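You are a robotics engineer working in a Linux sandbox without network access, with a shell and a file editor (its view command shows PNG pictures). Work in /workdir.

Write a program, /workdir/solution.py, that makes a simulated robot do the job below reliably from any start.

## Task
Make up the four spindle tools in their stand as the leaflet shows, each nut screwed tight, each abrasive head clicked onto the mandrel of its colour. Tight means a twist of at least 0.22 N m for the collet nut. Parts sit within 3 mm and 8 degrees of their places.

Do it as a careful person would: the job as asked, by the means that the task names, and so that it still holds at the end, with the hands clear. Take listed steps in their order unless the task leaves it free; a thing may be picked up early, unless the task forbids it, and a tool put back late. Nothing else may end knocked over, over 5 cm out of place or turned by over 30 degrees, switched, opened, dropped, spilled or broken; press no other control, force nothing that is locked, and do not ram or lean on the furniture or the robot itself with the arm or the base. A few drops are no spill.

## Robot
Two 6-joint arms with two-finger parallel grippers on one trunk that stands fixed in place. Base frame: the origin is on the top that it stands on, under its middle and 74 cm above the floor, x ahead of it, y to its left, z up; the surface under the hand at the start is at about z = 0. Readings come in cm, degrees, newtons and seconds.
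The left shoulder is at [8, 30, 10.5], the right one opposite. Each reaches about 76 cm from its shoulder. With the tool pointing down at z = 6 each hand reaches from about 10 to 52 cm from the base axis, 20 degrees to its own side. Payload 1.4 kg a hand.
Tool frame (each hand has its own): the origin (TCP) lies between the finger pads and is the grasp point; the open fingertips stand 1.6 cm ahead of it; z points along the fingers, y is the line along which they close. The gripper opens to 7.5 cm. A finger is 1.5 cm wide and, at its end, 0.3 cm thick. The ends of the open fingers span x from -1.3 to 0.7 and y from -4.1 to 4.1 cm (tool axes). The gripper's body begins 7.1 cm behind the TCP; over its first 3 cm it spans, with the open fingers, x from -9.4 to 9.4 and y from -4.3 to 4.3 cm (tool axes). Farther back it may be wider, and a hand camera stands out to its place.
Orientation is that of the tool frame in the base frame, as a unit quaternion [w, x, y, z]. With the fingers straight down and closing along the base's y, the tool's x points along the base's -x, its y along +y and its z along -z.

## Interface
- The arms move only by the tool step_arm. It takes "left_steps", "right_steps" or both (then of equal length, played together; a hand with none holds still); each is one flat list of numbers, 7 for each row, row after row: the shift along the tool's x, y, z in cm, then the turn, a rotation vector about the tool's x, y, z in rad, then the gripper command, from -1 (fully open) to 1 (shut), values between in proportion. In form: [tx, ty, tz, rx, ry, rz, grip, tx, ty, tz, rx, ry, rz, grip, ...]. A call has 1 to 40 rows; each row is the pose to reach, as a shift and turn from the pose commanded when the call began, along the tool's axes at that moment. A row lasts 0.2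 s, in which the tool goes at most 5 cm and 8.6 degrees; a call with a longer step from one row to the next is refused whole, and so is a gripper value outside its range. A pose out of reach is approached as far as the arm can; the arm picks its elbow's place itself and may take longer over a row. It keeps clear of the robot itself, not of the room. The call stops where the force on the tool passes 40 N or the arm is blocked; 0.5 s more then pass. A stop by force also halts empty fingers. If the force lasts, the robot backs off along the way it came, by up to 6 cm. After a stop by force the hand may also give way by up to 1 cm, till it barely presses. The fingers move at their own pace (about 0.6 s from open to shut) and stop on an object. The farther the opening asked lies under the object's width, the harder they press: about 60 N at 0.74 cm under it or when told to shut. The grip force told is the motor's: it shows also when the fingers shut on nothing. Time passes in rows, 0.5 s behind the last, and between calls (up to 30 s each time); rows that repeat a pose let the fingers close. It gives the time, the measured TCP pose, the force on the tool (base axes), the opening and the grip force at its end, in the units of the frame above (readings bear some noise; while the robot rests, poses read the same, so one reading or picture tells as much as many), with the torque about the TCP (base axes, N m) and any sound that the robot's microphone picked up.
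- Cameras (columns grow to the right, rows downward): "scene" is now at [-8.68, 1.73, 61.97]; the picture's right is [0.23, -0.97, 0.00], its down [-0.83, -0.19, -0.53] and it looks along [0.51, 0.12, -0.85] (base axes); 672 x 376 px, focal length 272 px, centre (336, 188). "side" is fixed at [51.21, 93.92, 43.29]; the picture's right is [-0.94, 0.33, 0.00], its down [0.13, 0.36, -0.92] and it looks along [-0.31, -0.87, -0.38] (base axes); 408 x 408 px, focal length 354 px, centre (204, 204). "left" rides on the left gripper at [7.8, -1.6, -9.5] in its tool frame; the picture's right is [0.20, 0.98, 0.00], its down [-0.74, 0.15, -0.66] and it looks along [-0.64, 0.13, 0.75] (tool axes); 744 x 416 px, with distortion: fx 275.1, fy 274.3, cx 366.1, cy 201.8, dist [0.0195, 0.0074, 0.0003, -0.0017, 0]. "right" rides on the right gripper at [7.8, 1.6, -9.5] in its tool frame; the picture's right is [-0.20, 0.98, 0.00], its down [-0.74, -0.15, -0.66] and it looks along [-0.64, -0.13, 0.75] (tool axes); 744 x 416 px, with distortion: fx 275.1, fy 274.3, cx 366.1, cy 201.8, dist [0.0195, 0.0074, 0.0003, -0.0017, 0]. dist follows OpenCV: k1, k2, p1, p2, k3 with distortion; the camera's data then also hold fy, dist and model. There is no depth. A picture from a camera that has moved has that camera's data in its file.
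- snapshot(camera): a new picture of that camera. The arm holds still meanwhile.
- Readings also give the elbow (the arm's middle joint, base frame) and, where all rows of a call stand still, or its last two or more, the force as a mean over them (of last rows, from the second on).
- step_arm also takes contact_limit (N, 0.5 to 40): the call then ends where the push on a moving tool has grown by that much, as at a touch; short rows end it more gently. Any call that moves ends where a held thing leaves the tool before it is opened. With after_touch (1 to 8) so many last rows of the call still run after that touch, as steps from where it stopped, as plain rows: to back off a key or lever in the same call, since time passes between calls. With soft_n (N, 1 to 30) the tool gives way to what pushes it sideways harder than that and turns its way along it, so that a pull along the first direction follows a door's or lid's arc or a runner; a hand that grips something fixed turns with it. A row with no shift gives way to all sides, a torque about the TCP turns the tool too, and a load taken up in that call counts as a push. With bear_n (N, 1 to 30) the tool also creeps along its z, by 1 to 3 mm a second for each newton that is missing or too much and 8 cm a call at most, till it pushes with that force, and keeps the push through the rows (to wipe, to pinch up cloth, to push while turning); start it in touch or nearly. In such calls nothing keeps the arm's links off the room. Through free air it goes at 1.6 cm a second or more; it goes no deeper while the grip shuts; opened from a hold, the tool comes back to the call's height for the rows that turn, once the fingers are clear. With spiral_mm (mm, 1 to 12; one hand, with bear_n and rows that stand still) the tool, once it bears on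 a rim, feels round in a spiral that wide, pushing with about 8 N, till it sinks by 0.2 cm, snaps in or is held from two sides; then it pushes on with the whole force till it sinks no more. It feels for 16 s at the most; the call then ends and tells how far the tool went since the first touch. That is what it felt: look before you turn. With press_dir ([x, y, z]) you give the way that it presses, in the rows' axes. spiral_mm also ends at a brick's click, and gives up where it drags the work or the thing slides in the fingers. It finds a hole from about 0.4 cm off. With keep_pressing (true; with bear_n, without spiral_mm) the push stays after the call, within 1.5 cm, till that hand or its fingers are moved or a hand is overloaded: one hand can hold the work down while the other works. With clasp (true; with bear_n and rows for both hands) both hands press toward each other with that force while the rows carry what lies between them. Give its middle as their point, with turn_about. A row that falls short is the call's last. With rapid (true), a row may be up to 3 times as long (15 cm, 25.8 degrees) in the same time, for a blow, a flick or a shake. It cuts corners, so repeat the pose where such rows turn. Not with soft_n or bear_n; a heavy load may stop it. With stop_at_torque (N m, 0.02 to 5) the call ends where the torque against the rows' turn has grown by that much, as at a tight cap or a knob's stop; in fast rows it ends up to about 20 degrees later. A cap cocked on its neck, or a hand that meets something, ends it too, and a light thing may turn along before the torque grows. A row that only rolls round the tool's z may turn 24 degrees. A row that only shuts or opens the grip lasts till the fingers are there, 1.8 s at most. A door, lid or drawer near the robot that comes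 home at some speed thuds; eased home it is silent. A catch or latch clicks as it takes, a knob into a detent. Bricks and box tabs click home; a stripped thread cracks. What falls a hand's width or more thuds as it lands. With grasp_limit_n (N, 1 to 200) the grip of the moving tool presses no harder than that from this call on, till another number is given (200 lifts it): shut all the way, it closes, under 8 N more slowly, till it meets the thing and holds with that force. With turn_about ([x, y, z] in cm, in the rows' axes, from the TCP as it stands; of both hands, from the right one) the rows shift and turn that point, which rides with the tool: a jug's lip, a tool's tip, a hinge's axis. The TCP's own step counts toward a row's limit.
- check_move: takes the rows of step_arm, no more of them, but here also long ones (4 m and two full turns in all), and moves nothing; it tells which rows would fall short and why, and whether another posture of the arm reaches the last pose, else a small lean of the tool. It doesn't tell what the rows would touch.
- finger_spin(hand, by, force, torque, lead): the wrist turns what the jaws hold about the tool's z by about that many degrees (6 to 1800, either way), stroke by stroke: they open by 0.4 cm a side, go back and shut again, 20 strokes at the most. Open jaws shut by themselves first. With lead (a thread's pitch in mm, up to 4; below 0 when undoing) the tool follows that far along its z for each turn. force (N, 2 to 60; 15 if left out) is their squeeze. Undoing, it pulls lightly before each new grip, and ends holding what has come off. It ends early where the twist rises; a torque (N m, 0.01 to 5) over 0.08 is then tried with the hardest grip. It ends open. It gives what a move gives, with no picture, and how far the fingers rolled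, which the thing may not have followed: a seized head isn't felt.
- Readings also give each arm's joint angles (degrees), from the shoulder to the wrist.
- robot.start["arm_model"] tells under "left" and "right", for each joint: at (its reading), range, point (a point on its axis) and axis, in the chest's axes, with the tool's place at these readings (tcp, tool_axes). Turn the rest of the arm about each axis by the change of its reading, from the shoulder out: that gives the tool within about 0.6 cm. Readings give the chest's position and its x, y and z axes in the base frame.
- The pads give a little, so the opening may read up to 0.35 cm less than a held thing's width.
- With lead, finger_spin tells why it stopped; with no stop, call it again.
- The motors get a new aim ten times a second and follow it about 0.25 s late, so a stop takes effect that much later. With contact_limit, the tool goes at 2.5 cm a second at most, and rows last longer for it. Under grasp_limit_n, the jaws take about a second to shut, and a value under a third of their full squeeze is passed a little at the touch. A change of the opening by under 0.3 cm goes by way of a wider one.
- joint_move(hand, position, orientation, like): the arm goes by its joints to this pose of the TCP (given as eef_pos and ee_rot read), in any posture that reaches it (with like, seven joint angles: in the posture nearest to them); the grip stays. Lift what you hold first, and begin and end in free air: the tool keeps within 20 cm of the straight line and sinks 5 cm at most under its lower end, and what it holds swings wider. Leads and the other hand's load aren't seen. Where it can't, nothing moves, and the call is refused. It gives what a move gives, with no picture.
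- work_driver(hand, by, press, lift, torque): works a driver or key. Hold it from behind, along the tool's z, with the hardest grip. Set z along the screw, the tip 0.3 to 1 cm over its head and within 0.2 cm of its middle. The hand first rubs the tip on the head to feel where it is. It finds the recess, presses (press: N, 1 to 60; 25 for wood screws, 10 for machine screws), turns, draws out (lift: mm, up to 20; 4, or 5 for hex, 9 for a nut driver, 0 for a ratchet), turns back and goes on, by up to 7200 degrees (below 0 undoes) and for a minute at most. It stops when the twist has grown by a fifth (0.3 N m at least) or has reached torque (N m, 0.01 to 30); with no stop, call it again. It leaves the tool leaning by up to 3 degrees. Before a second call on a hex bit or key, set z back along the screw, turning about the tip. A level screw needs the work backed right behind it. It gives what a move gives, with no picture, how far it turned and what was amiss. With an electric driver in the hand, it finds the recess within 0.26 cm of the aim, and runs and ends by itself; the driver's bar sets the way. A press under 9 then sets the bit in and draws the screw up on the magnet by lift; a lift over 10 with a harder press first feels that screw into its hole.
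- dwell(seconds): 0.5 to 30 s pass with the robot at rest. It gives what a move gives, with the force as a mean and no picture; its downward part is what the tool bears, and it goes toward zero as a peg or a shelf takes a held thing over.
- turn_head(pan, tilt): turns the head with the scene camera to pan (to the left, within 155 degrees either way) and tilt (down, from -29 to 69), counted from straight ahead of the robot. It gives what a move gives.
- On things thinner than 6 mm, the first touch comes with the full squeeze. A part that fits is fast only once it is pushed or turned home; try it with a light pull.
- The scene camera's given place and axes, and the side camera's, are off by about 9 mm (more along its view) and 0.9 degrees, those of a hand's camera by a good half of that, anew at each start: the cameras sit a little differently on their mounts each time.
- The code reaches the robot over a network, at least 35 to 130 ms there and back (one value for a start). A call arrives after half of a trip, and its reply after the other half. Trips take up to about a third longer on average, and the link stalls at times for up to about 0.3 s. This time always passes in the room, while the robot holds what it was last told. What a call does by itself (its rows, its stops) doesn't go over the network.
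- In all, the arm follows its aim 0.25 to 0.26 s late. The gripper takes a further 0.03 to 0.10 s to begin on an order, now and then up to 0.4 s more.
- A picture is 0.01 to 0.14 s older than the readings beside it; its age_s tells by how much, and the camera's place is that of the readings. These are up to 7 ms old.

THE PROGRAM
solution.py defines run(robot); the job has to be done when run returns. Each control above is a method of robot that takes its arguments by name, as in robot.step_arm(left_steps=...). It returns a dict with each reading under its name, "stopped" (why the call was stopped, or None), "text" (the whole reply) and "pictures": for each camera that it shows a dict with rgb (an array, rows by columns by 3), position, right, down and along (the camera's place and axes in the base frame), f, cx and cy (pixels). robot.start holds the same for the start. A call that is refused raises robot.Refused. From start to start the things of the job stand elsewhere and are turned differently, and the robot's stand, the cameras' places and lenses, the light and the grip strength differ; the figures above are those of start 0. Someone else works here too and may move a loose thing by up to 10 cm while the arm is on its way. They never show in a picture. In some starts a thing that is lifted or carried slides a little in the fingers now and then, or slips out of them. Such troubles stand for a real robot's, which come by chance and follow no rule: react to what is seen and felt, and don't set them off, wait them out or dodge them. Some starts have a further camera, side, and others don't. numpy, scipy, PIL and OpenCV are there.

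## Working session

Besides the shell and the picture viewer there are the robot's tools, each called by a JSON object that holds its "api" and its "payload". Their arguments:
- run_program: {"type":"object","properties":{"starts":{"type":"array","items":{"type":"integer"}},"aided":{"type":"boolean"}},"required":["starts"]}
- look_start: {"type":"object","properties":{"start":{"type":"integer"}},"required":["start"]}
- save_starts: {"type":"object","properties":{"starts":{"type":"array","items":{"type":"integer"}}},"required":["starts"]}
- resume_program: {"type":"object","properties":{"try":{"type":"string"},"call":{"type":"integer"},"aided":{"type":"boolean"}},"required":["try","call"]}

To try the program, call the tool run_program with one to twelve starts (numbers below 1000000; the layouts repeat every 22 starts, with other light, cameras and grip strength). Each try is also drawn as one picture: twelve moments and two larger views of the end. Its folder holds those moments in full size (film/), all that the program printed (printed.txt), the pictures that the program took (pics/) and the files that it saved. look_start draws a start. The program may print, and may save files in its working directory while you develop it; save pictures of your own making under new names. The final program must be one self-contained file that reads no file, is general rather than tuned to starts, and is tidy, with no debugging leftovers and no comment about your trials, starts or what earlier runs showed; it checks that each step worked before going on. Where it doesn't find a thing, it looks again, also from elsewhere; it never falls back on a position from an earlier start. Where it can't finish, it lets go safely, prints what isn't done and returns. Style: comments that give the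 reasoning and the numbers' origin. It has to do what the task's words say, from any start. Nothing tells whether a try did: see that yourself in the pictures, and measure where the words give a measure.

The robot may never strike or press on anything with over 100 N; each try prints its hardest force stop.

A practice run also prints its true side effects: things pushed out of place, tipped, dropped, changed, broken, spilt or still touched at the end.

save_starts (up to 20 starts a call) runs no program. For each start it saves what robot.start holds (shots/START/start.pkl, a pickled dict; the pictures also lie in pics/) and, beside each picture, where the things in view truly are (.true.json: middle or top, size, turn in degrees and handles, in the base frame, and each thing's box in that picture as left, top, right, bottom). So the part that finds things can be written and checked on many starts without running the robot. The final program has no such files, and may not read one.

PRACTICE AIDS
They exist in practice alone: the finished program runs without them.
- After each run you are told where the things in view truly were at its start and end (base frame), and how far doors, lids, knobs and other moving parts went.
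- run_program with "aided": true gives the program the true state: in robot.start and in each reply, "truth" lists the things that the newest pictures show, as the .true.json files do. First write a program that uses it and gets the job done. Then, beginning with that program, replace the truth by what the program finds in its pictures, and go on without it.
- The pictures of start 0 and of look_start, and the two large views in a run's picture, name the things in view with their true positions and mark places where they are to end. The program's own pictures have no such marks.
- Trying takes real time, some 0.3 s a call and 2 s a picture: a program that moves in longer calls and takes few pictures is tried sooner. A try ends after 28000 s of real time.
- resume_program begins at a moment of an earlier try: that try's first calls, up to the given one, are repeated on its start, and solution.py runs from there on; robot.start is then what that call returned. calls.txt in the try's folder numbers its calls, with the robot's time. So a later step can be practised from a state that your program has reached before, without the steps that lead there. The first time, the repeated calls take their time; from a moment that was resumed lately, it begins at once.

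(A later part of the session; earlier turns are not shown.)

View /workdir/tmp/b.png

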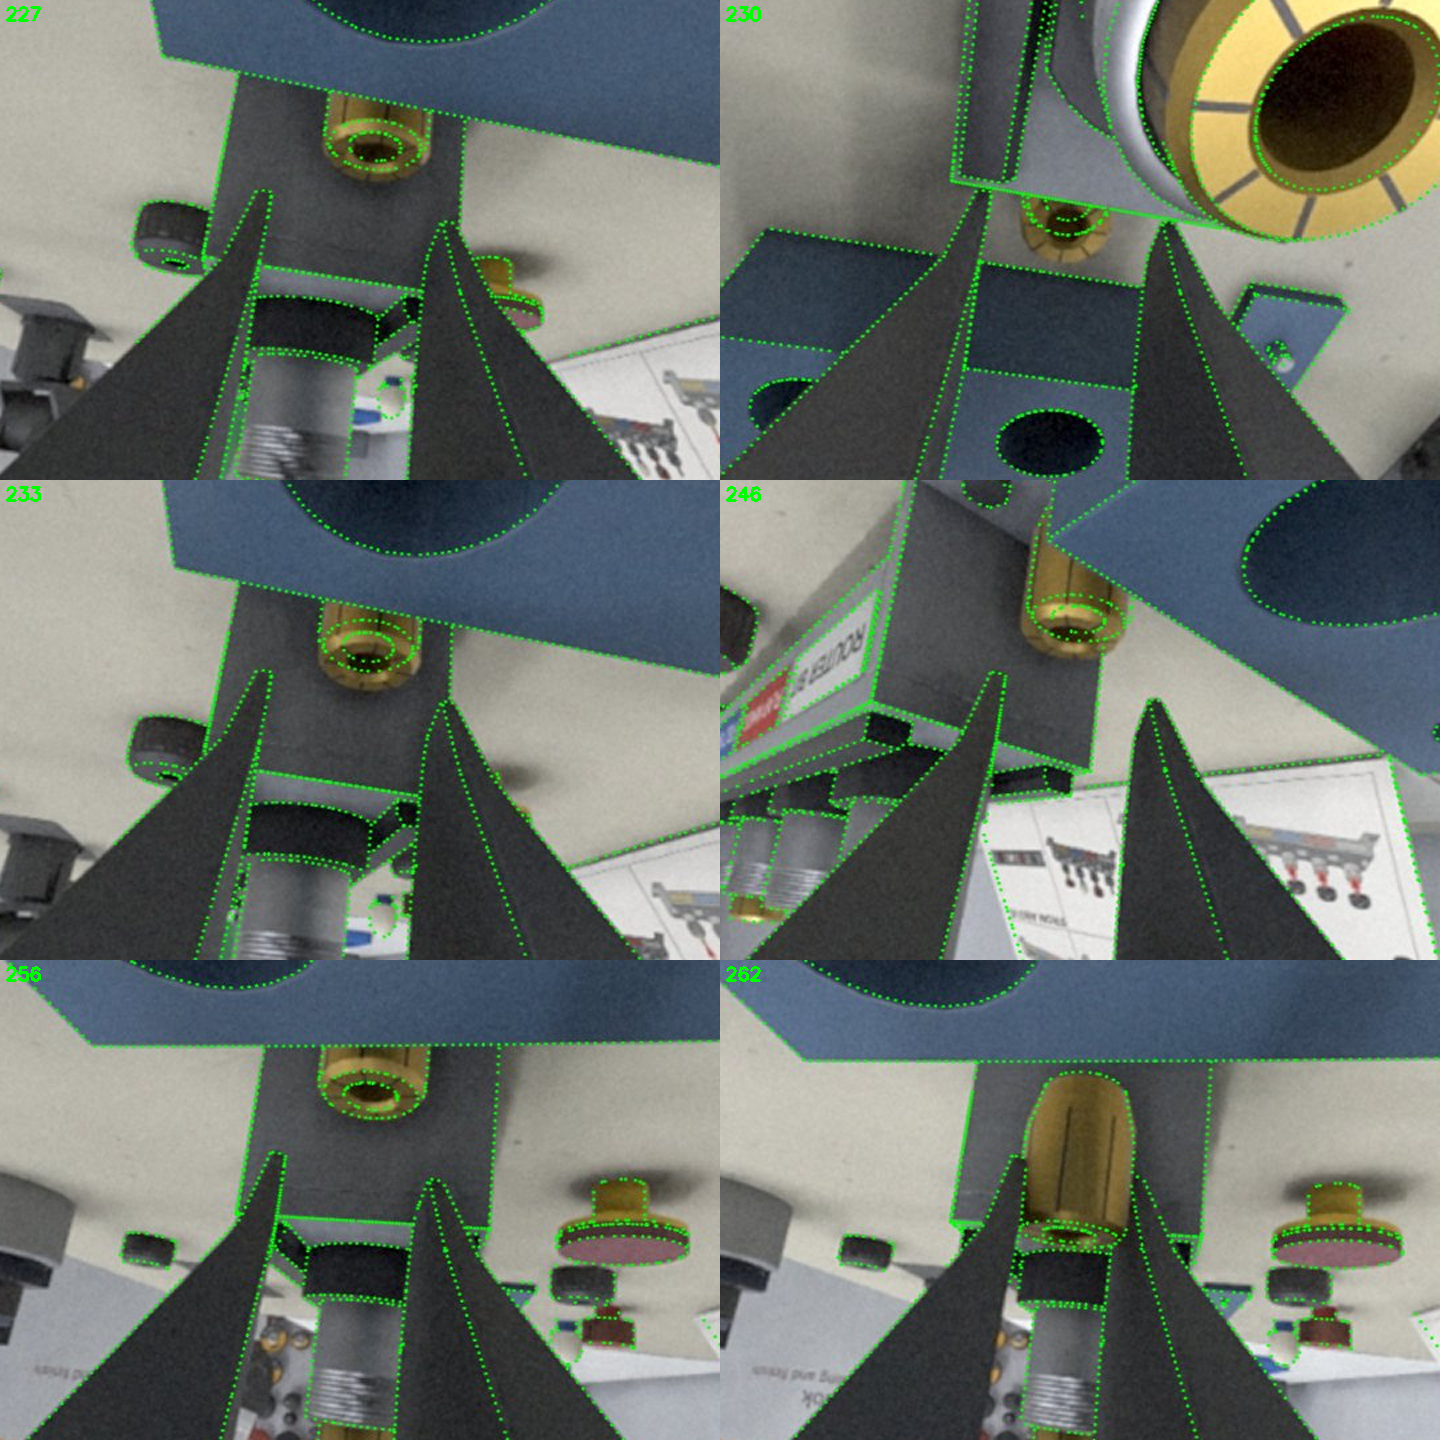

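View /workdir/tmp/a.png

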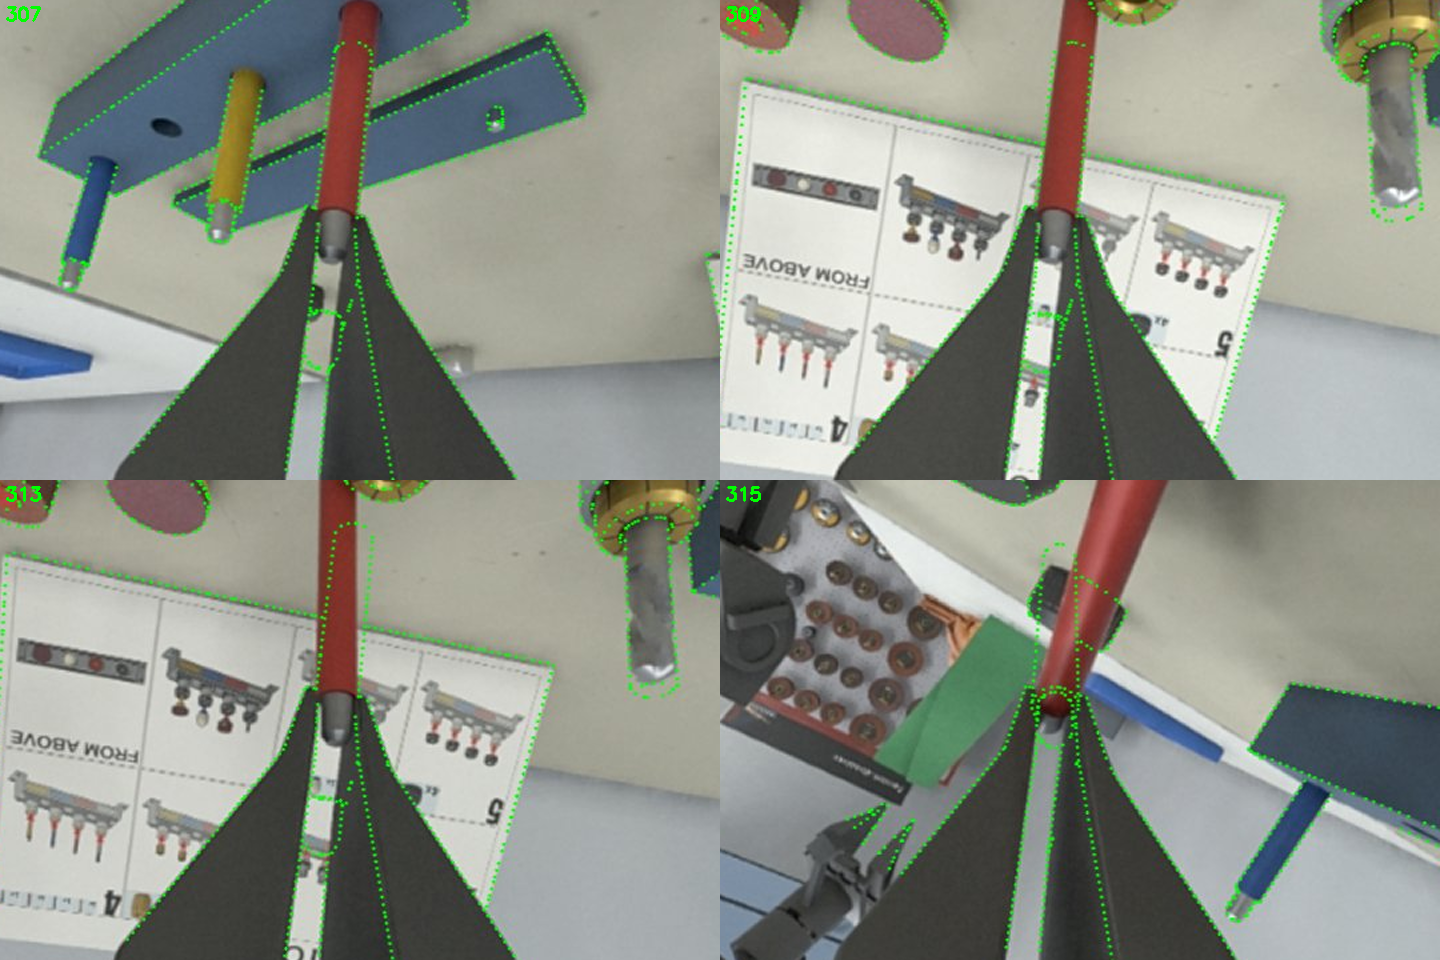

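```bash
cd /workdir; cat src/e_search.py
```

```text
# ---------------------------------------------------------------------------------------------
# Finding things: a pose is scored by how much better the pictures' colours are explained with
# the body there than without it.
# ---------------------------------------------------------------------------------------------

def even_directions(count):
    z = (np.arange(count) + .5) / count * 2 - 1
    angle = np.arange(count) * np.pi * (3 - np.sqrt(5))
    return np.c_[np.sqrt(1 - z * z) * np.cos(angle), np.sqrt(1 - z * z) * np.sin(angle), z]


SIGHTS = even_directions(160)
TABLE_FRONT, TABLE_BACK, TABLE_HALF = -6, 77, 64            # the stand is in the middle of its length


def probes_of(shape):
    """For each line of sight: points spread over what shows, their materials, and the area that
    each stands for. Felt tells little, so it gets few points."""
    if shape.probes is None:
        centre, radius = shape.ball
        random, count, found = np.random.default_rng(0), 64 if radius < 6 else 200, []
        for sight in SIGHTS:
            across = np.linalg.svd(sight[None])[2][1:]
            flat = (shape.points - centre) @ across.T
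            aims = centre + random.uniform(flat.min(0), flat.max(0), (12 * count, 2)) @ across
            rays = Rays(centre + 200 * sight, unit(aims - centre - 200 * sight), table=False)
            rays.add(shape, np.eye(4))
            hits = np.flatnonzero(rays.index == 0)
            rarity = np.where(rays.material[hits] == MATERIAL.felt, 6, 1)
            kept = np.resize(np.flatnonzero(np.arange(len(hits)) % rarity == 0), count)
            found.append((rays.points()[hits[kept]], rays.material[hits[kept]],
                          np.ptp(flat, axis=0).prod() * len(hits) / len(aims) * rarity[kept] / rarity[kept].mean()))
        shape.probes = [np.array(part) for part in zip(*found)]
    return shape.probes


def resting(shape, x, y, floor, tilt, heading, spin):
    """Poses with the shape's middle over (x, y) and its lowest point at the floor's height."""
    poses = turn(Z, heading) @ turn(Y, tilt) @ turn(Z, spin - heading)
    lowest = (poses[..., Z, :3] @ shape.points[::2].T).min(-1)
    middle = poses[..., :3, :3] @ shape.ball[0]
    poses[..., :3, 3] = np.stack([x - middle[..., X], y - middle[..., Y], floor - lowest], -1)
    return poses


def end_for_end(shape, pose):
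    return pose @ shift(UP * shape.height) @ turn(X, np.pi)


def heights(x, y, bodies):
    """The height of whatever is uppermost at these places."""
    eye = np.array([np.mean(x), np.mean(y), 900.])
    return Rays(eye, unit(np.c_[x, y, 0 * x] - eye), [(b, b.pose) for b in bodies]).points()[:, Z]


class Search:
    STRIDE = 3                              # pixels between the rays that draw the known scene

    def __init__(self, world, views):
        self.world, self.drawn = world, {}
        for view in views:
            scene = world.frozen().stage(view)
            rays = self.drawn[view] = view.cast(view.lattice(self.STRIDE), scene)
            x, y, _ = rays.points().T
            middle = next((place(b.pose)[Y] for b in world.bodies if b.kind == 'stand'), y)
            rays.material[(rays.index < 0) & (x > TABLE_BACK)] = MATERIAL.wall
            rays.material[(rays.index < 0) & ((x < TABLE_FRONT) | (abs(y - middle) > TABLE_HALF))] = MATERIAL.room

    def add(self, body):
        for rays in self.drawn.values():
            rays.add(body.shape, body.pose)

    def sample(self, view, points):
        """At points: whether the view shows them, their colour cells, and the material known there."""
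        rays, pixels = self.drawn[view], view.project(points)
        columns, rows = (view.size - 1 - self.STRIDE // 2) // self.STRIDE + 1
        cell = np.clip((pixels + .5) / self.STRIDE, 0, (columns - 1, rows - 1)).astype(np.int32)
        ray = cell[..., 1] * columns + cell[..., 0]
        shown = view.shows(pixels) & (rays.material[ray] != MATERIAL.robot)
        shown &= norm(points - rays.eye) < rays.depth[ray] + .5
        return shown, view.cells_at(pixels), rays.material[ray]

    def gain(self, shape, poses, rough=False):
        """For each pose the gain in log odds times area, and the area that showed. Rough poses
        get fewer probes, and are forgiven for those that miss."""
        points, materials, areas = probes_of(shape)
        probes, worst = (points.shape[1] // 3, -1) if rough else (None, -4)
        gain, area = np.zeros(len(poses)), np.zeros(len(poses))
        middles = carry(poses, shape.ball[0][None])[:, 0]
        for view, rays in self.drawn.items():
            distance = norm(rays.eye - middles)
            near = view.shows(view.project(middles), -view.focal[0] * shape.ball[1] / distance[:, None])
            near = np.flatnonzero(near)
            for batch in np.array_split(near, len(near) // 3000 + 1):
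                sight = np.einsum('nij,ni->nj', poses[batch, :3, :3], rays.eye - middles[batch])
                sight = (sight @ SIGHTS.T).argmax(1)
                shown, cells, known = self.sample(view, carry(poses[batch], points[sight, :probes]))
                material = materials[sight, :probes]
                shown &= (material != MATERIAL.felt) | (known == MATERIAL.blue)     # else it does not stand out
                weight = shown * areas[sight, :probes] * np.minimum(1, 40 / distance[batch, None])  # far views blur
                gain[batch] += (weight * np.clip(ODDS[material, cells] - ODDS[known, cells], worst, 4)).mean(1)
                area[batch] += weight.mean(1)
        return gain, area

    def oddness(self, x, y, z):
        """The share of the views in which a point has a colour that the known scene lacks."""
        points, odd, seen = np.stack(np.broadcast_arrays(x, y, z), -1), 0, 0
        for view in self.drawn:
            shown, cells, known = self.sample(view, points)
            shown &= known != MATERIAL.room
            odd, seen = odd + shown * (ODDS[known, cells] < 2), seen + shown
        return odd / np.maximum(seen, 1)

    def polish(self, shape, start, scatter):
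        """Climbs from the arguments of resting() to the best pose nearby."""
        best, scatter = np.array(start, float), np.array(scatter, float)
        for count in (300, 200, 120, 120, 120, 120, 120, 120):
            tries = best + self.world.random.normal(size=(count, 6)) * scatter
            tries[:, 2] = np.maximum(tries[:, 2], 0)
            elite = tries[np.argsort(-self.gain(shape, resting(shape, *tries.T))[0])[:12]]
            best, scatter = elite.mean(0), .7 * elite.std(0) + .35 * scatter
        return self.rate(shape, resting(shape, *best))

    def rate(self, shape, pose):
        gain, area = self.gain(shape, pose[None])
        return SimpleNamespace(pose=pose, gain=gain[0], merit=gain[0] / (area[0] + .5))

    def best(self, shape, starts, scatter, count):
        """The best few distinct poses, each polished, from many rows of arguments of resting()."""
        if not len(starts):
            return []
        gain, found = self.gain(shape, resting(shape, *starts.T), rough=True)[0], []
        for _ in range(count):
            start = starts[gain.argmax()]
            if gain.max() <= 0:
                break
            found.append(self.polish(shape, start, scatter))
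            if 0 < start[3] < np.pi:        # it lies, and may do so end for end
                found.append(self.polish(shape, start + (0, 0, 0, 0, np.pi, 0), scatter))
            gain[norm(starts[:, :2] - start[:2]) < 3] = 0
            gain[gaps(starts[:, None, :3] + UP * .5, 0, [(shape, found[-1].pose)], -FAR) < .15 * shape.radius] = 0
        return sorted(found, key=lambda f: -f.gain)

    def fixtures(self, kind):
        """Candidates for a fixture, which stands flat and turned no more than 40 degrees."""
        shape = SHAPES[kind]
        x, y = grid(np.arange(10, 75, 1.5), np.arange(-70, 70, 1.5))
        odd = self.oddness(x, y, shape.height * .6) > .4
        k, spin = grid(np.flatnonzero(odd), np.arange(-40, 41, 8) * DEG)
        found = self.best(shape, np.c_[x[k], y[k], np.zeros((len(k), 3)), spin], (1, 1, 0, 0, 0, .07), 4)
        # A place that shows in many views gains most; one that fits has the best merit.
        return sorted((f for f in found if f.merit > 1), key=lambda f: -f.merit**3 * f.gain)

    def flutes_up(self, pose):
        """The router bit's pose, end for end if need be. Its outline is the same both ways, but
        the flutes on its top 3 cm glint and mottle, while the shank is smooth."""
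        along, across = grid(np.r_[.7:2.6:.15, 6.4:8.3:.15], (-.2, 0, .2))
        mottle = np.zeros(2)
        for view in self.drawn:
            sideways = unit(np.cross(axis_of(pose), place(view.pose - pose)))
            points = place(pose) + np.outer(along, axis_of(pose)) + np.outer(across, sideways)
            shown = self.sample(view, points)[0].reshape(2, -1, 3)
            shown = shown[:, 1:] & shown[:, :-1]
            if shown.mean((1, 2)).min() > .4:
                column, row = np.clip(view.project(points) + .5, 0, view.size - 1).astype(int).T
                steps = abs(np.diff(view.rgb[row, column].mean(1).reshape(2, -1, 3), axis=1))
                mottle += [np.percentile(end[seen], 70) for end, seen in zip(steps, shown)]
        return end_for_end(SHAPES['router bit'], pose) if mottle[0] > 1.5 * mottle[1] else pose

    def check(self, kind, pose, sigmas):
        """Fits a candidate's edges in its nearest views. Gives the body and the share that held."""
        world = self.world.frozen()
        body = world.add(Body(kind, pose), sigmas)
        probes = carry(pose, body.shape.points[::len(body.shape.points) // 30 + 1])
        views = [view for view in self.drawn if self.sample(view, probes)[0].mean() > .6]
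        views = sorted(views, key=lambda view: norm(place(view.pose) - place(pose)))[:3]
        for view in views[::-1]:
            world.fit(view, [body])
        counts, shares = np.transpose([world.fit(view, [body]).get(body, (0, 0)) for view in views] + [(1, 0)])
        return body, counts @ shares / counts.sum()

    def parts(self, kind, count, x, y, tumbled=False, likely=()):
        """Candidates for a loose part over these points or at likely poses, best first. Only a
        part that has tumbled may stand on its head."""
        shape = SHAPES[kind]
        floor = heights(x, y, [b for b in self.world.bodies if b.kind in LANDMARKS])
        if kind == 'felt bob':              # only a sliver of its hub stands out: try everywhere
            k, tilt = grid(np.arange(len(x)), (0, np.pi)[:1 + tumbled])
            found = self.best(shape, np.c_[x[k], y[k], floor[k], tilt, 0 * k, 0 * k], (.4, .4, 0, 0, 0, 0), 5)
        else:
            odd = self.oddness(x, y, floor + .6 * shape.height)
            k, tilt = grid(np.flatnonzero(odd > .2), (0, np.pi)[:1 + tumbled])
            starts = np.c_[x[k], y[k], floor[k] + .2, tilt, 0 * k, 0 * k]
            found = self.best(shape, starts, (.5, .5, .4, .12, 1.5, 1.5), count + 2)
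        odd = self.oddness(x, y, floor + .8 * shape.radius)
        k, heading = grid(np.flatnonzero(odd > .4), np.arange(0, 360, 30) * DEG)
        tilt, wobble = (90, 0) if kind == 'felt bob' else (84, 1)       # its hub does not tell its tilt
        starts = np.c_[x[k], y[k], floor[k], 0 * k + tilt * DEG, heading, heading]
        lying = self.best(shape, starts, (.5, .5, .1 * wobble, .2 * wobble, .2, 1.), count // 2 + 2)
        if kind == 'felt bob' and tumbled and lying:                    # nor which way it points
            hub = place(lying[0].pose @ shift(UP * .7))
            likely = [*likely, *shift(hub) @ turn(Z, np.arange(20, 360, 20) * DEG) @ shift(-hub) @ lying[0].pose]
        found += lying + [self.rate(shape, pose) for pose in likely]
        found = [f for f in found if f.merit > .4 and (tumbled or tilt_of(f.pose) < 120 * DEG)]
        for f in found:
            f.body, f.share = self.check(kind, *at_rest(kind, f.pose, self.world.bodies))
        return sorted(found, key=lambda f: -f.merit * f.share**3 * f.gain**.3)


def floors(body, others):
    """The heights of the table and the fixtures under a part and just round it."""
    angles = np.arange(0, 360, 30) * DEG
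    x, y = (body.middle()[:2] + (body.shape.radius + .3) * np.c_[np.cos(angles), np.sin(angles)]).T
    slabs = [Body(b.kind, b.pose, Shape(b.shape.solids[0])) for b in others if b.kind in LANDMARKS]
    return np.unique(heights(x, y, slabs).round(1))


def laid_flat(body, others):
    """A picture tells the height of a thin shank only to half its width. So unless it lies
    across a step it is taken to be flat on what is under it, its own y axis level."""
    line = carry(body.pose, np.outer(np.linspace(.05, .95, 12), UP * body.shape.height))
    (x, y, z), heading = body.middle(), np.arctan2(body.pose[Y, Z], body.pose[X, Z])
    under = heights(line[:, X], line[:, Y], [b for b in others if b.kind in LANDMARKS])
    under[under > line[:, Z] + .6] = 0      # that is over it, or beside it
    floor = under.max()
    carried = min(under[:6].max(), under[6:].max()) > floor - .1
    if carried and abs(z - body.shape.radius - floor) < .7 and abs(body.pose[Z, Z]) < .17:
        return resting(body.shape, x, y, floor, np.pi / 2, heading, heading), spread(.25, .02, .3, 8)
    level = shift(place(body.pose)) @ turn(Z, heading) @ turn(Y, tilt_of(body.pose))
    sunk = max(-carry(level, body.shape.points)[:, Z].min(), 0)
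    return shift(UP * sunk) @ level, spread(.25, .2, 4, 8)


def at_rest(kind, pose, others):
    """A rough pose of a loose part put straight if it stands, and the spreads of its errors."""
    if kind in (*SHANKS.values(), 'felt bob') and abs(pose[Z, Z]) < .7:
        return laid_flat(Body(kind, pose), others)
    if tilt_of(pose) > 9 * DEG:
        return pose, spread(.25, .2, 4, 8)
    body, z = Body(kind, pose), place(pose)[Z]
    floor = min(floors(body, others), key=lambda floor: abs(floor - z))
    pose = shift((*body.middle()[:2], floor if floor < 1 and z < 2 else z)) @ turn(Z, heading_of(pose))
    return pose, spread(.25, .01, .2, 15) if place(pose)[Z] < .1 else spread(.25, .1, 1.5, 15)
```

```bash
cd /workdir; cat src/d_world.py; cat rep.py sub.py
```

```text
# ---------------------------------------------------------------------------------------------
# The world as believed: one Kalman filter over the errors of both arms and all cameras and the
# poses of all bodies. Every picture improves all of them.
# ---------------------------------------------------------------------------------------------

CAMERA_MOUNTS = {                           # the task's figures, as shift and rotation vector
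    'left': as_pose([7.77, -1.64, -9.49, -.5992, -.4875, 1.3048]),
    'right': as_pose([7.79, 1.64, -9.48, -.5138, -.6325, 1.6891]),
}


def spread(xy, z, tilt, yaw):
    return np.array([xy, xy, z, tilt * DEG, tilt * DEG, yaw * DEG])


class Arm:
    """An arm's readings, and the errors that lie between them and its true pose."""

    # Joint zeros; sag per kg m; play that changes as the joints move; base; camera mount.
    ZERO, SAG, PLAY, BASE, MOUNT = (slice(k, k + 6) for k in range(0, 30, 6))
    PLAY_SPREAD = np.array([.08, .08, .08, .13, .13, .13]) * DEG
    SPREAD = np.r_[np.array([.8, .5, .4, 3.5, 2.5, 3.5]) * DEG, np.array([0, .15, .25, 1, 1.5, 0]) * DEG,
                   PLAY_SPREAD, spread(.25, .15, .35, .2), spread(.45, .55, .35, .35)]
    # The zeros turn the hand by degrees, yet the task has the fingertips off by millimetres only:
    # the readings are shifted so that they are right with the hand straight down, 34 cm out.
    ZEROS_SHIFT = -tip_moves(chain(np.array([0, 24.6, -12.3, -12.3, 0, 0]) * DEG))

    def __init__(self, name):
        self.name, self.errors = name, np.zeros(30)
        self.errors[self.ZERO] = np.array([0, .25, -.45, 0, 0, 0]) * DEG    # means of many fits
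        self.errors[self.SAG] = np.array([0, -.43, -.8, -5.5, -9, 0]) * DEG
        self.errors[self.BASE] = .25, 0, 0, 0, -.9 * DEG, 0
        self.joints, self.width, self.load = None, None, None

    def read(self, reply):
        angles, side = reply[self.name + '_joint angles'], 1 if self.name == 'left' else -1
        joints = np.array([-side * angles[0], angles[1], angles[3] - 90, angles[4] - 90,
                           side * (angles[5] - 90), side * angles[6]]) * DEG
        # The angles are rounded to 0.1 degrees, 0.7 mm at the tool; its place is told more finely.
        frames = chain(joints)
        miss = np.array(reply[self.name + '_eef_pos']) - BASES[self.name] - place(frames[6])
        self.joints = joints + np.linalg.lstsq(tip_moves(frames), miss, rcond=None)[0]
        self.width = reply[self.name + '_gripper_width']

    def nudge(self, step):
        self.errors += step

    def base(self):
        return shift(BASES[self.name] + self.ZEROS_SHIFT @ self.errors[self.ZERO]) @ as_pose(self.errors[self.BASE])

    def mount(self):
        return nudged(CAMERA_MOUNTS[self.name], self.errors[self.MOUNT])

    def bend(self, joints):
        errors = self.errors
        return errors[self.ZERO] + errors[self.PLAY] + errors[self.SAG] * gravity_torque(chain(joints))

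    def frames(self, joints):
        return self.base() @ chain(joints + self.bend(joints))

    def tool(self, joints=None):
        """Where the tool truly is at these readings."""
        return self.frames(self.joints if joints is None else joints)[..., 6, :, :]

    def joints_for(self, tool):
        """The readings at which the tool is truly at this pose."""
        joints = solve_chain(inverse(self.base()) @ tool)
        return joints - self.bend(joints)

    def tool_twists(self, frames):
        """How each error moves the tool: 6 x 30."""
        by_joint = joint_twists(frames).T
        return np.hstack([by_joint + np.pad(self.ZEROS_SHIFT, ((0, 3), (0, 0))), by_joint * gravity_torque(frames),
                          by_joint, twists(place(self.base())), np.zeros((6, 6))])


class FixedCamera:
    """How the scene or side camera sits off the pose that it is said to have."""

    SPREAD = spread(.7, 1., .8, .8)

    def __init__(self):
        self.offset = np.eye(4)

    def nudge(self, step):
        self.offset = self.offset @ as_pose(step)


class World:
    def __init__(self):
        self.slots, self.cov, self.bodies = {}, np.zeros((0, 0)), []
        self.arms = {name: Arm(name) for name in BASES}
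        self.cameras = {**self.arms, 'scene': FixedCamera(), 'side': FixedCamera()}
        for camera in self.cameras.values():
            self.doubt(camera, camera.SPREAD)
        self.settled, self.table_colour = {}, {}
        self.random = np.random.default_rng(0)

    def doubt(self, owner, sigmas):
        """Forgets what is known of the owner's errors; they now have these spreads."""
        if owner not in self.slots:
            self.slots[owner] = len(self.cov) + np.arange(len(sigmas))
            self.cov = np.pad(self.cov, (0, len(sigmas)))
        slots = self.slots[owner]
        self.cov[slots] = self.cov[:, slots] = 0
        self.cov[slots, slots] = sigmas**2

    def add(self, body, sigmas):
        self.bodies.append(body)
        self.doubt(body, sigmas)
        return body

    def remove(self, body):
        self.bodies.remove(body)
        keep = np.delete(np.arange(len(self.cov)), self.slots.pop(body))
        self.cov = self.cov[np.ix_(keep, keep)]
        self.slots = {owner: np.searchsorted(keep, slots) for owner, slots in self.slots.items()}

    def frozen(self, without=None):
        """A copy to try things out in: its cameras stay where each picture's fit left them."""
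        twin = copy.copy(self)
        twin.slots, twin.cov = {}, np.zeros((0, 0))
        twin.bodies = [body for body in self.bodies if body is not without]
        return twin

    def nudge(self, step):
        for owner, slots in self.slots.items():
            owner.nudge(step[slots])

    def loosen(self, arm, joints):
        """The play that a picture has shown holds nearby, and fades over some 15 degrees."""
        moved = norm(joints - self.settled.get(arm, joints))
        kept, slots = np.exp(-(moved + .02) / .25), self.slots[arm][Arm.PLAY]
        self.settled[arm] = joints
        arm.errors[Arm.PLAY] *= kept
        self.cov[slots] *= kept
        self.cov[:, slots] *= kept
        self.cov[slots, slots] += (1 - kept**2) * Arm.PLAY_SPREAD**2

    def other(self, arm):
        return next(other for other in self.arms.values() if other is not arm)

    def pose_of(self, body):
        return body.holder.tool() @ body.pose if body.holder else body.pose

    def view(self, camera, picture):
        """Wraps a picture, and sorts its pixels by their colour against the table's."""
        view = View(camera, picture, {arm: (arm.joints, arm.width) for arm in self.arms.values()})
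        pixels = view.lattice(12)
        rays = view.cast(pixels, self.stage(view))
        x, y, _ = rays.points().T
        smooth = cv2.GaussianBlur(view.rgb.astype(np.float32), (0, 0), .7)
        bare = smooth[pixels[:, 1], pixels[:, 0]][(rays.index < 0) & (0 < x) & (x < 60) & (abs(y) < 75)]
        # The table is the one warm, pale thing here: blue is 0.75 to 0.97 of red on every camera.
        red, green, blue = bare.T + 1
        bare = bare[(.7 * red < blue) & (blue < .97 * red) & (abs(green / red - .95) < .12) & (red > 60)]
        if len(bare) > 40 or camera not in self.table_colour:
            self.table_colour[camera] = np.median(bare, 0) if len(bare) else np.array([135., 127, 110])
        view.cells = colour_cells(smooth / self.table_colour[camera].astype(np.float32))
        return view

    def stage(self, view):
        """Sets the view's pose as now believed, and lists (body, pose) for all that it may show."""
        frames, camera = view.frames, self.cameras[view.camera]
        if camera in self.slots:
            frames = view.frames = {arm: arm.frames(joints) for arm, (joints, _) in view.postures.items()}
            view.pose = frames[camera][6] @ camera.mount() if camera in frames else view.told @ camera.offset
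        scene = [(b, frames[b.holder][6] @ b.pose if b.holder else b.pose) for b in self.bodies]
        scene.append((Body('robot', None, FOOTINGS), np.eye(4)))
        for arm, (_, width) in view.postures.items():
            tool = frames[arm][6]
            scene += [(Body('robot', None, shape), frames[arm][k]) for k, shape in LIMBS.items()]
            scene += [(Body('finger', None, shape, arm), tool @ shift((0, side * width / 2, 0)))
                      for side, shape in FINGERS.items()]
            if arm is not camera:
                scene.append((Body('robot', None, STALK), tool))
        return scene

    def sway(self, view, body, pose):
        """How each error in the filter moves a body against the view's camera: 6 x n."""
        moves, camera = np.zeros((6, len(self.cov))), self.cameras[view.camera]
        axes = view.frames[body.holder][6, :3, :3] if body.holder else np.eye(3)
        if body in self.slots:
            moves[:, self.slots[body]] = twists(place(pose), axes)
        if camera not in self.slots:
            return moves
        if body.holder:
            moves[:, self.slots[body.holder]] += body.holder.tool_twists(view.frames[body.holder])
        if camera in view.frames:
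            own = camera.tool_twists(view.frames[camera])
            own[:, Arm.MOUNT] = twists(place(view.pose), view.frames[camera][6, :3, :3])
        else:
            own = twists(place(view.pose), view.pose[:3, :3])
        moves[:, self.slots[camera]] -= own
        return moves

    def align(self, view, prior, scene, wanted):
        """A rough step that lays the bodies on their colours, by the cross-entropy method."""
        corners = np.vstack([view.project(carry(scene[k][1], scene[k][0].shape.points)) for k in wanted])
        pixels = view.lattice(1)
        pixels = pixels[((pixels >= corners.min(0)) & (pixels <= corners.max(0))).all(1)]
        pixels = pixels[self.random.permutation(len(pixels))[:12000]]
        if not len(pixels):
            return np.zeros(len(self.cov))
        rays = view.cast(pixels, scene)
        chosen = np.flatnonzero(np.isin(rays.index, wanted))[:500]
        if len(chosen) < 10:
            return np.zeros(len(self.cov))
        pixels, material = pixels[chosen], rays.material[chosen]
        sways = {k: self.sway(view, *scene[k]) for k in wanted}
        values, vectors = np.linalg.eigh(prior)
        root = vectors * np.sqrt(np.maximum(values, 0))
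        moves = np.vstack([flow @ sways[k] for flow, k in zip(view.flow(rays.points()[chosen]), rays.index[chosen])])
        # Only the few mixes of errors that move pixels much are worth a search.
        modes = np.linalg.svd(moves @ root, full_matrices=False)[2][:8]
        root, best = root @ modes.T, np.zeros(len(modes))
        moves, scatter = (moves @ root).T, 1.3 * np.eye(len(modes))
        for count in (2000, 700, 500, 400, 300, 300, 300):
            tries = best + self.random.normal(size=(count, len(best))) @ scatter.T
            cells = view.cells_at(pixels + (tries @ moves).reshape(count, -1, 2))
            score = np.clip(ODDS[material, cells] - ODDS[MATERIAL.table, cells], -4, 4).mean(1)
            elite = tries[np.argsort(.01 * (tries**2).sum(1) - score)[:30]]
            best, scatter = elite.mean(0), np.linalg.cholesky(1.5 * np.cov(elite.T) + 1e-5 * np.eye(len(best)))
        return root @ best

    def fit(self, view, bodies=None, fingers=False, rough=True):
        """Learns from a picture. Returns, for each body in it, how many outline points show and
        the share of them that found their edge; nothing if the fixtures cannot be made to fit.
        Unless the poses are rough, the edges are only sought close by."""
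        camera = self.cameras[view.camera]
        if camera in view.postures and camera in self.slots:
            self.loosen(camera, view.postures[camera][0])
        for widening in (0, 0, .3, 1):
            prior = self.cov.copy()
            if camera in self.slots:
                prior[self.slots[camera], self.slots[camera]] += (widening * camera.SPREAD)**2
            seen, step, cov = self.match(view, prior, self.bodies if bodies is None else bodies, fingers, rough)
            counts, shares = np.transpose([seen[b] for b in seen if b.kind in LANDMARKS] + [(0, 0)])
            unsure = camera in self.slots and prior[self.slots[camera], self.slots[camera]].max() > .15
            if counts @ shares >= (.7 if widening or unsure else .55) * counts.sum() - 30 * (not unsure):
                self.cov, view.fitted = cov, True
                return seen
            self.nudge(-step)
        self.stage(view)
        view.fitted = False
        return {}

    def match(self, view, prior, bodies, fingers, rough):
        """One iterated Kalman update on edges, sought in a narrowing band round the outlines."""
        scene, total, cov, seen = self.stage(view), np.zeros(len(prior)), prior, {}
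        wanted = [k for k, (body, _) in enumerate(scene) if body in bodies or
                  (fingers and body.kind == 'finger' and body.holder.name == view.camera)]
        for stage in range(8):
            if stage in (0, 1, 3, 5):
                outline = view.outline(scene, wanted, 3.)
            if outline is None:
                self.nudge(-total)
                return {}, 0 * total, prior
            groups = {k: outline.index == k for k in np.unique(outline.index)}
            sways = {k: self.sway(view, *scene[k]) for k in groups}
            points, doubt = np.zeros_like(outline.local), np.zeros(len(outline.local))
            for k, own in groups.items():
                points[own] = carry(scene[k][1], outline.local[own])
            slopes = np.einsum('ni,nij->nj', outline.normals, view.flow(points))
            for k, own in groups.items():
                doubt[own] = abs((slopes[own] @ (sways[k] @ cov @ sways[k].T) * slopes[own]).sum(1))**.5
            if stage == 0:
                # Edges can be told apart only within a few pixels; colours reach farther.
                lost = [k for k, own in groups.items() if rough and np.percentile(doubt[own], 80) > 3]
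                step = self.align(view, prior, scene, lost) if lost else total
                band = min(doubt.max(), 3)
            else:
                # In pixels: the grain, and a quarter of a millimetre for the models' errors.
                noise = np.hypot(.45, .025 * view.focal[0] / norm(points - place(view.pose)))
                doubt = np.hypot(band if stage < 4 else np.minimum(doubt, band), 1.6 * noise)
                offset, quality = view.edges_near(view.project(points), outline, doubt)
                # Neighbours on an edge share their error: about six count as one.
                weight = quality / (1 + (offset / doubt)**2)**2 / noise**2 / 6
                firm, pull, seen, band = np.zeros_like(cov), np.zeros_like(total), {}, .7 * band
                for k, own in groups.items():
                    share = np.mean((quality[own] > .25) & (abs(offset[own]) < 1.5 * doubt[own]))
                    seen[scene[k][0]] = own.sum(), share
                    weighted = slopes[own].T * weight[own] * min(1, (share / .4)**4)
                    firm += sways[k].T @ (weighted @ slopes[own]) @ sways[k]
                    pull += sways[k].T @ (weighted @ offset[own])
                cov = np.linalg.solve(np.eye(len(cov)) + prior @ firm, prior)
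                step = cov @ (pull + firm @ total) - total
            self.nudge(step)
            total, scene = total + step, self.stage(view)
        return seen, total, (cov + cov.T) / 2


"""Offline access to a run's pictures: shots(run) -> [(call, camera, picture, reply)]; ck(file) -> job."""
from dbg import *
import lib
def shots(run):
    calls=pickle.load(open(f'runs/{run}/calls.pkl','rb')); out=[]; last=None
    files=sorted([f for f in glob.glob(f'runs/{run}/pics/*.png') if not os.path.basename(f).startswith('000_')],key=lambda f:int(os.path.basename(f).split('_')[0]))
    for n,(name,k,r) in enumerate(calls,1):
        if 'left_eef_pos' in r: last=r
        if name=='snapshot':
            f=files.pop(0); assert f.endswith(k['camera']+'.png'),(f,k)
            out.append((n,k['camera'],f,last))
    return out
def picture(f):
    p=json.load(open(f[:-4]+'.json')); p['rgb']=cv2.imread(f)[...,::-1].copy(); return p
def view_of(w,s):
    for a in w.arms.values(): a.read(s[3])
    v=w.view(s[1],picture(s[2])); v.n=s[0]; return v
def ck(f):
    class U(pickle.Unpickler):
        def persistent_load(s,k): return None if k=='robot' else getattr(lib,k[6:]) if k.startswith('class ') else SHAPES[k]
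    return U(open(f,'rb')).load()
def sub(f,a,b):
    f='/workdir/'+f; s=open(f).read(); assert s.count(a)==1,(f,a,s.count(a)); open(f,'w').write(s.replace(a,b))
```

```bash
cd /workdir; cat replay.py; cat slips.py | head -40; cat dbg.py | head -30; diff <(cat tmp/src_031/*.py) <(cat src/*.py) && echo same
```

```text
"""replay.py RUN LASTCALL [checkpoint call]: runs solution.py against a recorded try (smoke test); log in tmp/replay/"""
import sys,os,pickle,glob,json,cv2,runpy,shutil
run,last=sys.argv[1],int(sys.argv[2]); D=f'/workdir/runs/{run}'
calls=pickle.load(open(f'{D}/calls.pkl','rb'))
files=sorted([f for f in glob.glob(f'{D}/pics/*.png') if not os.path.basename(f).startswith('000_')],key=lambda f:int(os.path.basename(f).split('_')[0]))
pics=dict(zip([n for n,c in enumerate(calls) if c[0]=='snapshot'],files))
class Done(BaseException): pass
class R:
    Refused=RuntimeError
    start=pickle.load(open(f"/workdir/shots/{int(run.split('start')[1])%22}/start.pkl",'rb'))
    n=int(sys.argv[3]) if len(sys.argv)>3 else 0
    reply=start
    def step_arm(s,**k):
        if s.n>=last: raise Done
        if calls[s.n][0]!='snapshot': s.reply=calls[s.n][2]; s.n+=1
        return s.reply
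    turn_head=dwell=step_arm
    def snapshot(s,camera):
        while calls[s.n][0]!='snapshot' or calls[s.n][1]['camera']!=camera:
            if calls[s.n][0]!='snapshot': s.reply=calls[s.n][2]
            s.n+=1
            if s.n>=last: raise Done
        f=sys._getframe(1)
        while not hasattr(f.f_locals.get('self'),'planner'): f=f.f_back
        f.f_locals['self'].read(s.reply)
        p=json.load(open(pics[s.n][:-4]+'.json')); p['rgb']=cv2.imread(pics[s.n])[...,::-1].copy(); s.n+=1
        return {'pictures':{camera:p},'text':'','stopped':None}
shutil.rmtree('/workdir/tmp/replay',ignore_errors=True); os.makedirs('/workdir/tmp/replay'); os.chdir('/workdir/tmp/replay')
G=runpy.run_path('/workdir/solution.py')
if len(sys.argv)>3: G['run'].__globals__['RESUME']=(run,R.n)
try: G['run'](R())
except Done: print('replayed')
import re,sys,glob,numpy as np
for f in sorted(glob.glob(f'runs/{sys.argv[1]}*/log.txt')):
    last=None; out=[]
    for l in open(f):
        m=re.match(r'\[(\d+) t\d+\] (took|see (.*) H) \((.*?)\) t([\d.]+) y\S+ (share (\S+))?',l)
        if not m: continue
        p=np.array([*map(float,m[4].split(',')),float(m[5])])
        if m[2]!='took' and last is not None and (np.hypot(p[0]-last[0],p[2]-last[2])>float(sys.argv[2]) or abs(p[3]-last[3])>3): out.append(f'{m[1]} {m[3][:6]} {np.round(p-last,2)[[0,2,3]].tolist()} s{m[7]}')
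        last=p
    print(f.split('/')[1],' | '.join(out))
import pickle,glob,json,os,time,sys
from lib import *
from mont import mont
import data
np.set_printoptions(precision=2,suppress=True,linewidth=170)
def mkview(w,p):
    for a in w.arms.values(): a.read(p['last'])
    v=w.view(p['cam'],p); v.file=os.path.basename(p['file']); return v
def draw(w,v,s=1.,scene=None,gamma=.75):
    scene=scene or w.stage(v); I=cv2.resize((255*(v.rgb[...,::-1]/255.)**gamma).astype(np.uint8),None,fx=s,fy=s,interpolation=cv2.INTER_CUBIC)
    o=v.outline(scene,[k for k,(b,_) in enumerate(scene) if b.kind!='robot'],4/s)
    if o is not None:
        for k in np.unique(o.index):
            for u in v.project(carry(scene[k][1],o.local[o.index==k])): cv2.circle(I,tuple(int(a) for a in ((u+.5)*s-.5)*16),9,(0,255,0),-1,cv2.LINE_AA,4)
    m=(v.cast(v.lattice(4),scene).material==MATERIAL.robot).reshape(-1,len(np.arange(2,v.size[0],4)))
    m=cv2.resize(m.astype(np.uint8),I.shape[1::-1],interpolation=cv2.INTER_NEAREST)>0; I[m,2]=np.minimum(I[m,2].astype(int)+50,255)
    return I
def pstr(T): return f"({T[0,3]:.2f},{T[1,3]:.2f},{T[2,3]:.2f}) t{tilt_of(T)/DEG:.1f} y{np.arctan2(T[1,0],T[0,0])/DEG:.1f}"
NAME={'collet chuck':'chuck','spring collet':'collet','collet nut':'nut'}
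def truth(s): return [(NAME.get(t['name'],t['name']),np.array(t['centre']),t) for t in json.load(open(f'shots/{s%22}/pics/000_scene.true.json'))['things']]
same
```

```bash
cd /workdir; for r in 028 029 030 031; do python slips.py $r 0.4; done | cut -c1-330
```

```text
028_start0 138 chuck [-0.47, -0.01, 1.5] s0.97 | 165 chuck [1.4, 1.8, 18.3] s0.96
028_start16 236 collet [0.06, -0.51, 1.5] s0.67 | 238 collet [0.57, -0.55, -2.5] s0.96
028_start18 692 flap w [0.12, -0.6, -1.7] s0.57
028_start19 143 chuck [0.56, 0.78, 6.2] s0.98 | 303 blue m [0.24, 0.73, 1.3] s0.87 | 627 nut [-0.37, 0.1, -12.9] s0.95
028_start3 
028_start5 435 router [-0.2, 0.09, 3.3] s0.77 | 764 flap w [-0.34, 0.31, 1.4] s0.83
028_start7 283 router [-0.25, 0.29, 6.4] s0.93
028_start9 
029_start23 259 collet [0.09, -0.14, 5.1] s0.71 | 300 red ma [0.35, 0.86, 2.6] s0.89
029_start25 
029_start27 246 router [-0.41, 0.08, 1.6] s0.87 | 594 nut [0.61, 2.1, 0.2] s0.86
029_start31 229 chuck [-0.42, 0.82, 9.8] s0.74 | 247 chuck [-0.84, 0.89, 7.5] s0.91
029_start32 89 chuck [0.7, 1.0, 2.5] s0.9
029_start33 
029_start34 260 router [-0.38, 0.33, 5.9] s0.92
029_start36 779 disc p [-0.03, 0.22, 3.5] s0.58
030_start24 606 disc p [0.0, -0.17, 6.4] s0.72 | 824 disc p [-0.22, -0.21, 3.4] s0.66
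030_start26 390 router [-0.45, -0.97, -14.7] s0.68 | 547 nut [0.11, -0.07, 3.1] s0.85
030_start28 
030_start35 291 router [-0.28, 0.08, 3.5] s0.73
030_start37 240 chuck [-0.53, 0.06, -5.8] s0.59 | 617 red ma [-0.2, -0.85, -8.9] s0.94
030_start39 
030_start42 168 chuck [1.38, 1.58, 16.8] s0.97 | 383 blue m [0.11, -0.39, 0.0] s0.94 | 577 disc p [0.05, -0.06, 4.7] s0.6
030_start43 655 flap w [-0.03, 0.05, -3.5] s0.76 | 801 flap w [0.07, 0.54, -3.0] s0.71
031_start112 
031_start114 452 router [1.7, 1.35, 15.3] s0.76 | 455 router [-1.82, -1.33, -15.3] s0.78 | 636 disc p [0.41, -0.28, -6.1] s0.6
031_start116 
031_start118 455 red ma [-0.03, 0.1, -6.1] s0.7
031_start123 286 router [-0.25, -0.04, -4.4] s0.78 | 313 red ma [-1.36, 2.0, 26.1] s0.82
031_start125 309 router [-0.35, 0.21, 0.5] s0.96
031_start127 
031_start131 205 collet [0.49, -0.6, -4.4] s0.88 | 332 router [-0.35, 0.21, 1.1] s0.76 | 423 yellow [0.57, 0.72, 2.0] s0.84 | 661 flap w [-0.18, 0.46, 4.1] s0.7 | 717 flap w [-0.34, 0.29, 1.3] s0.76
```

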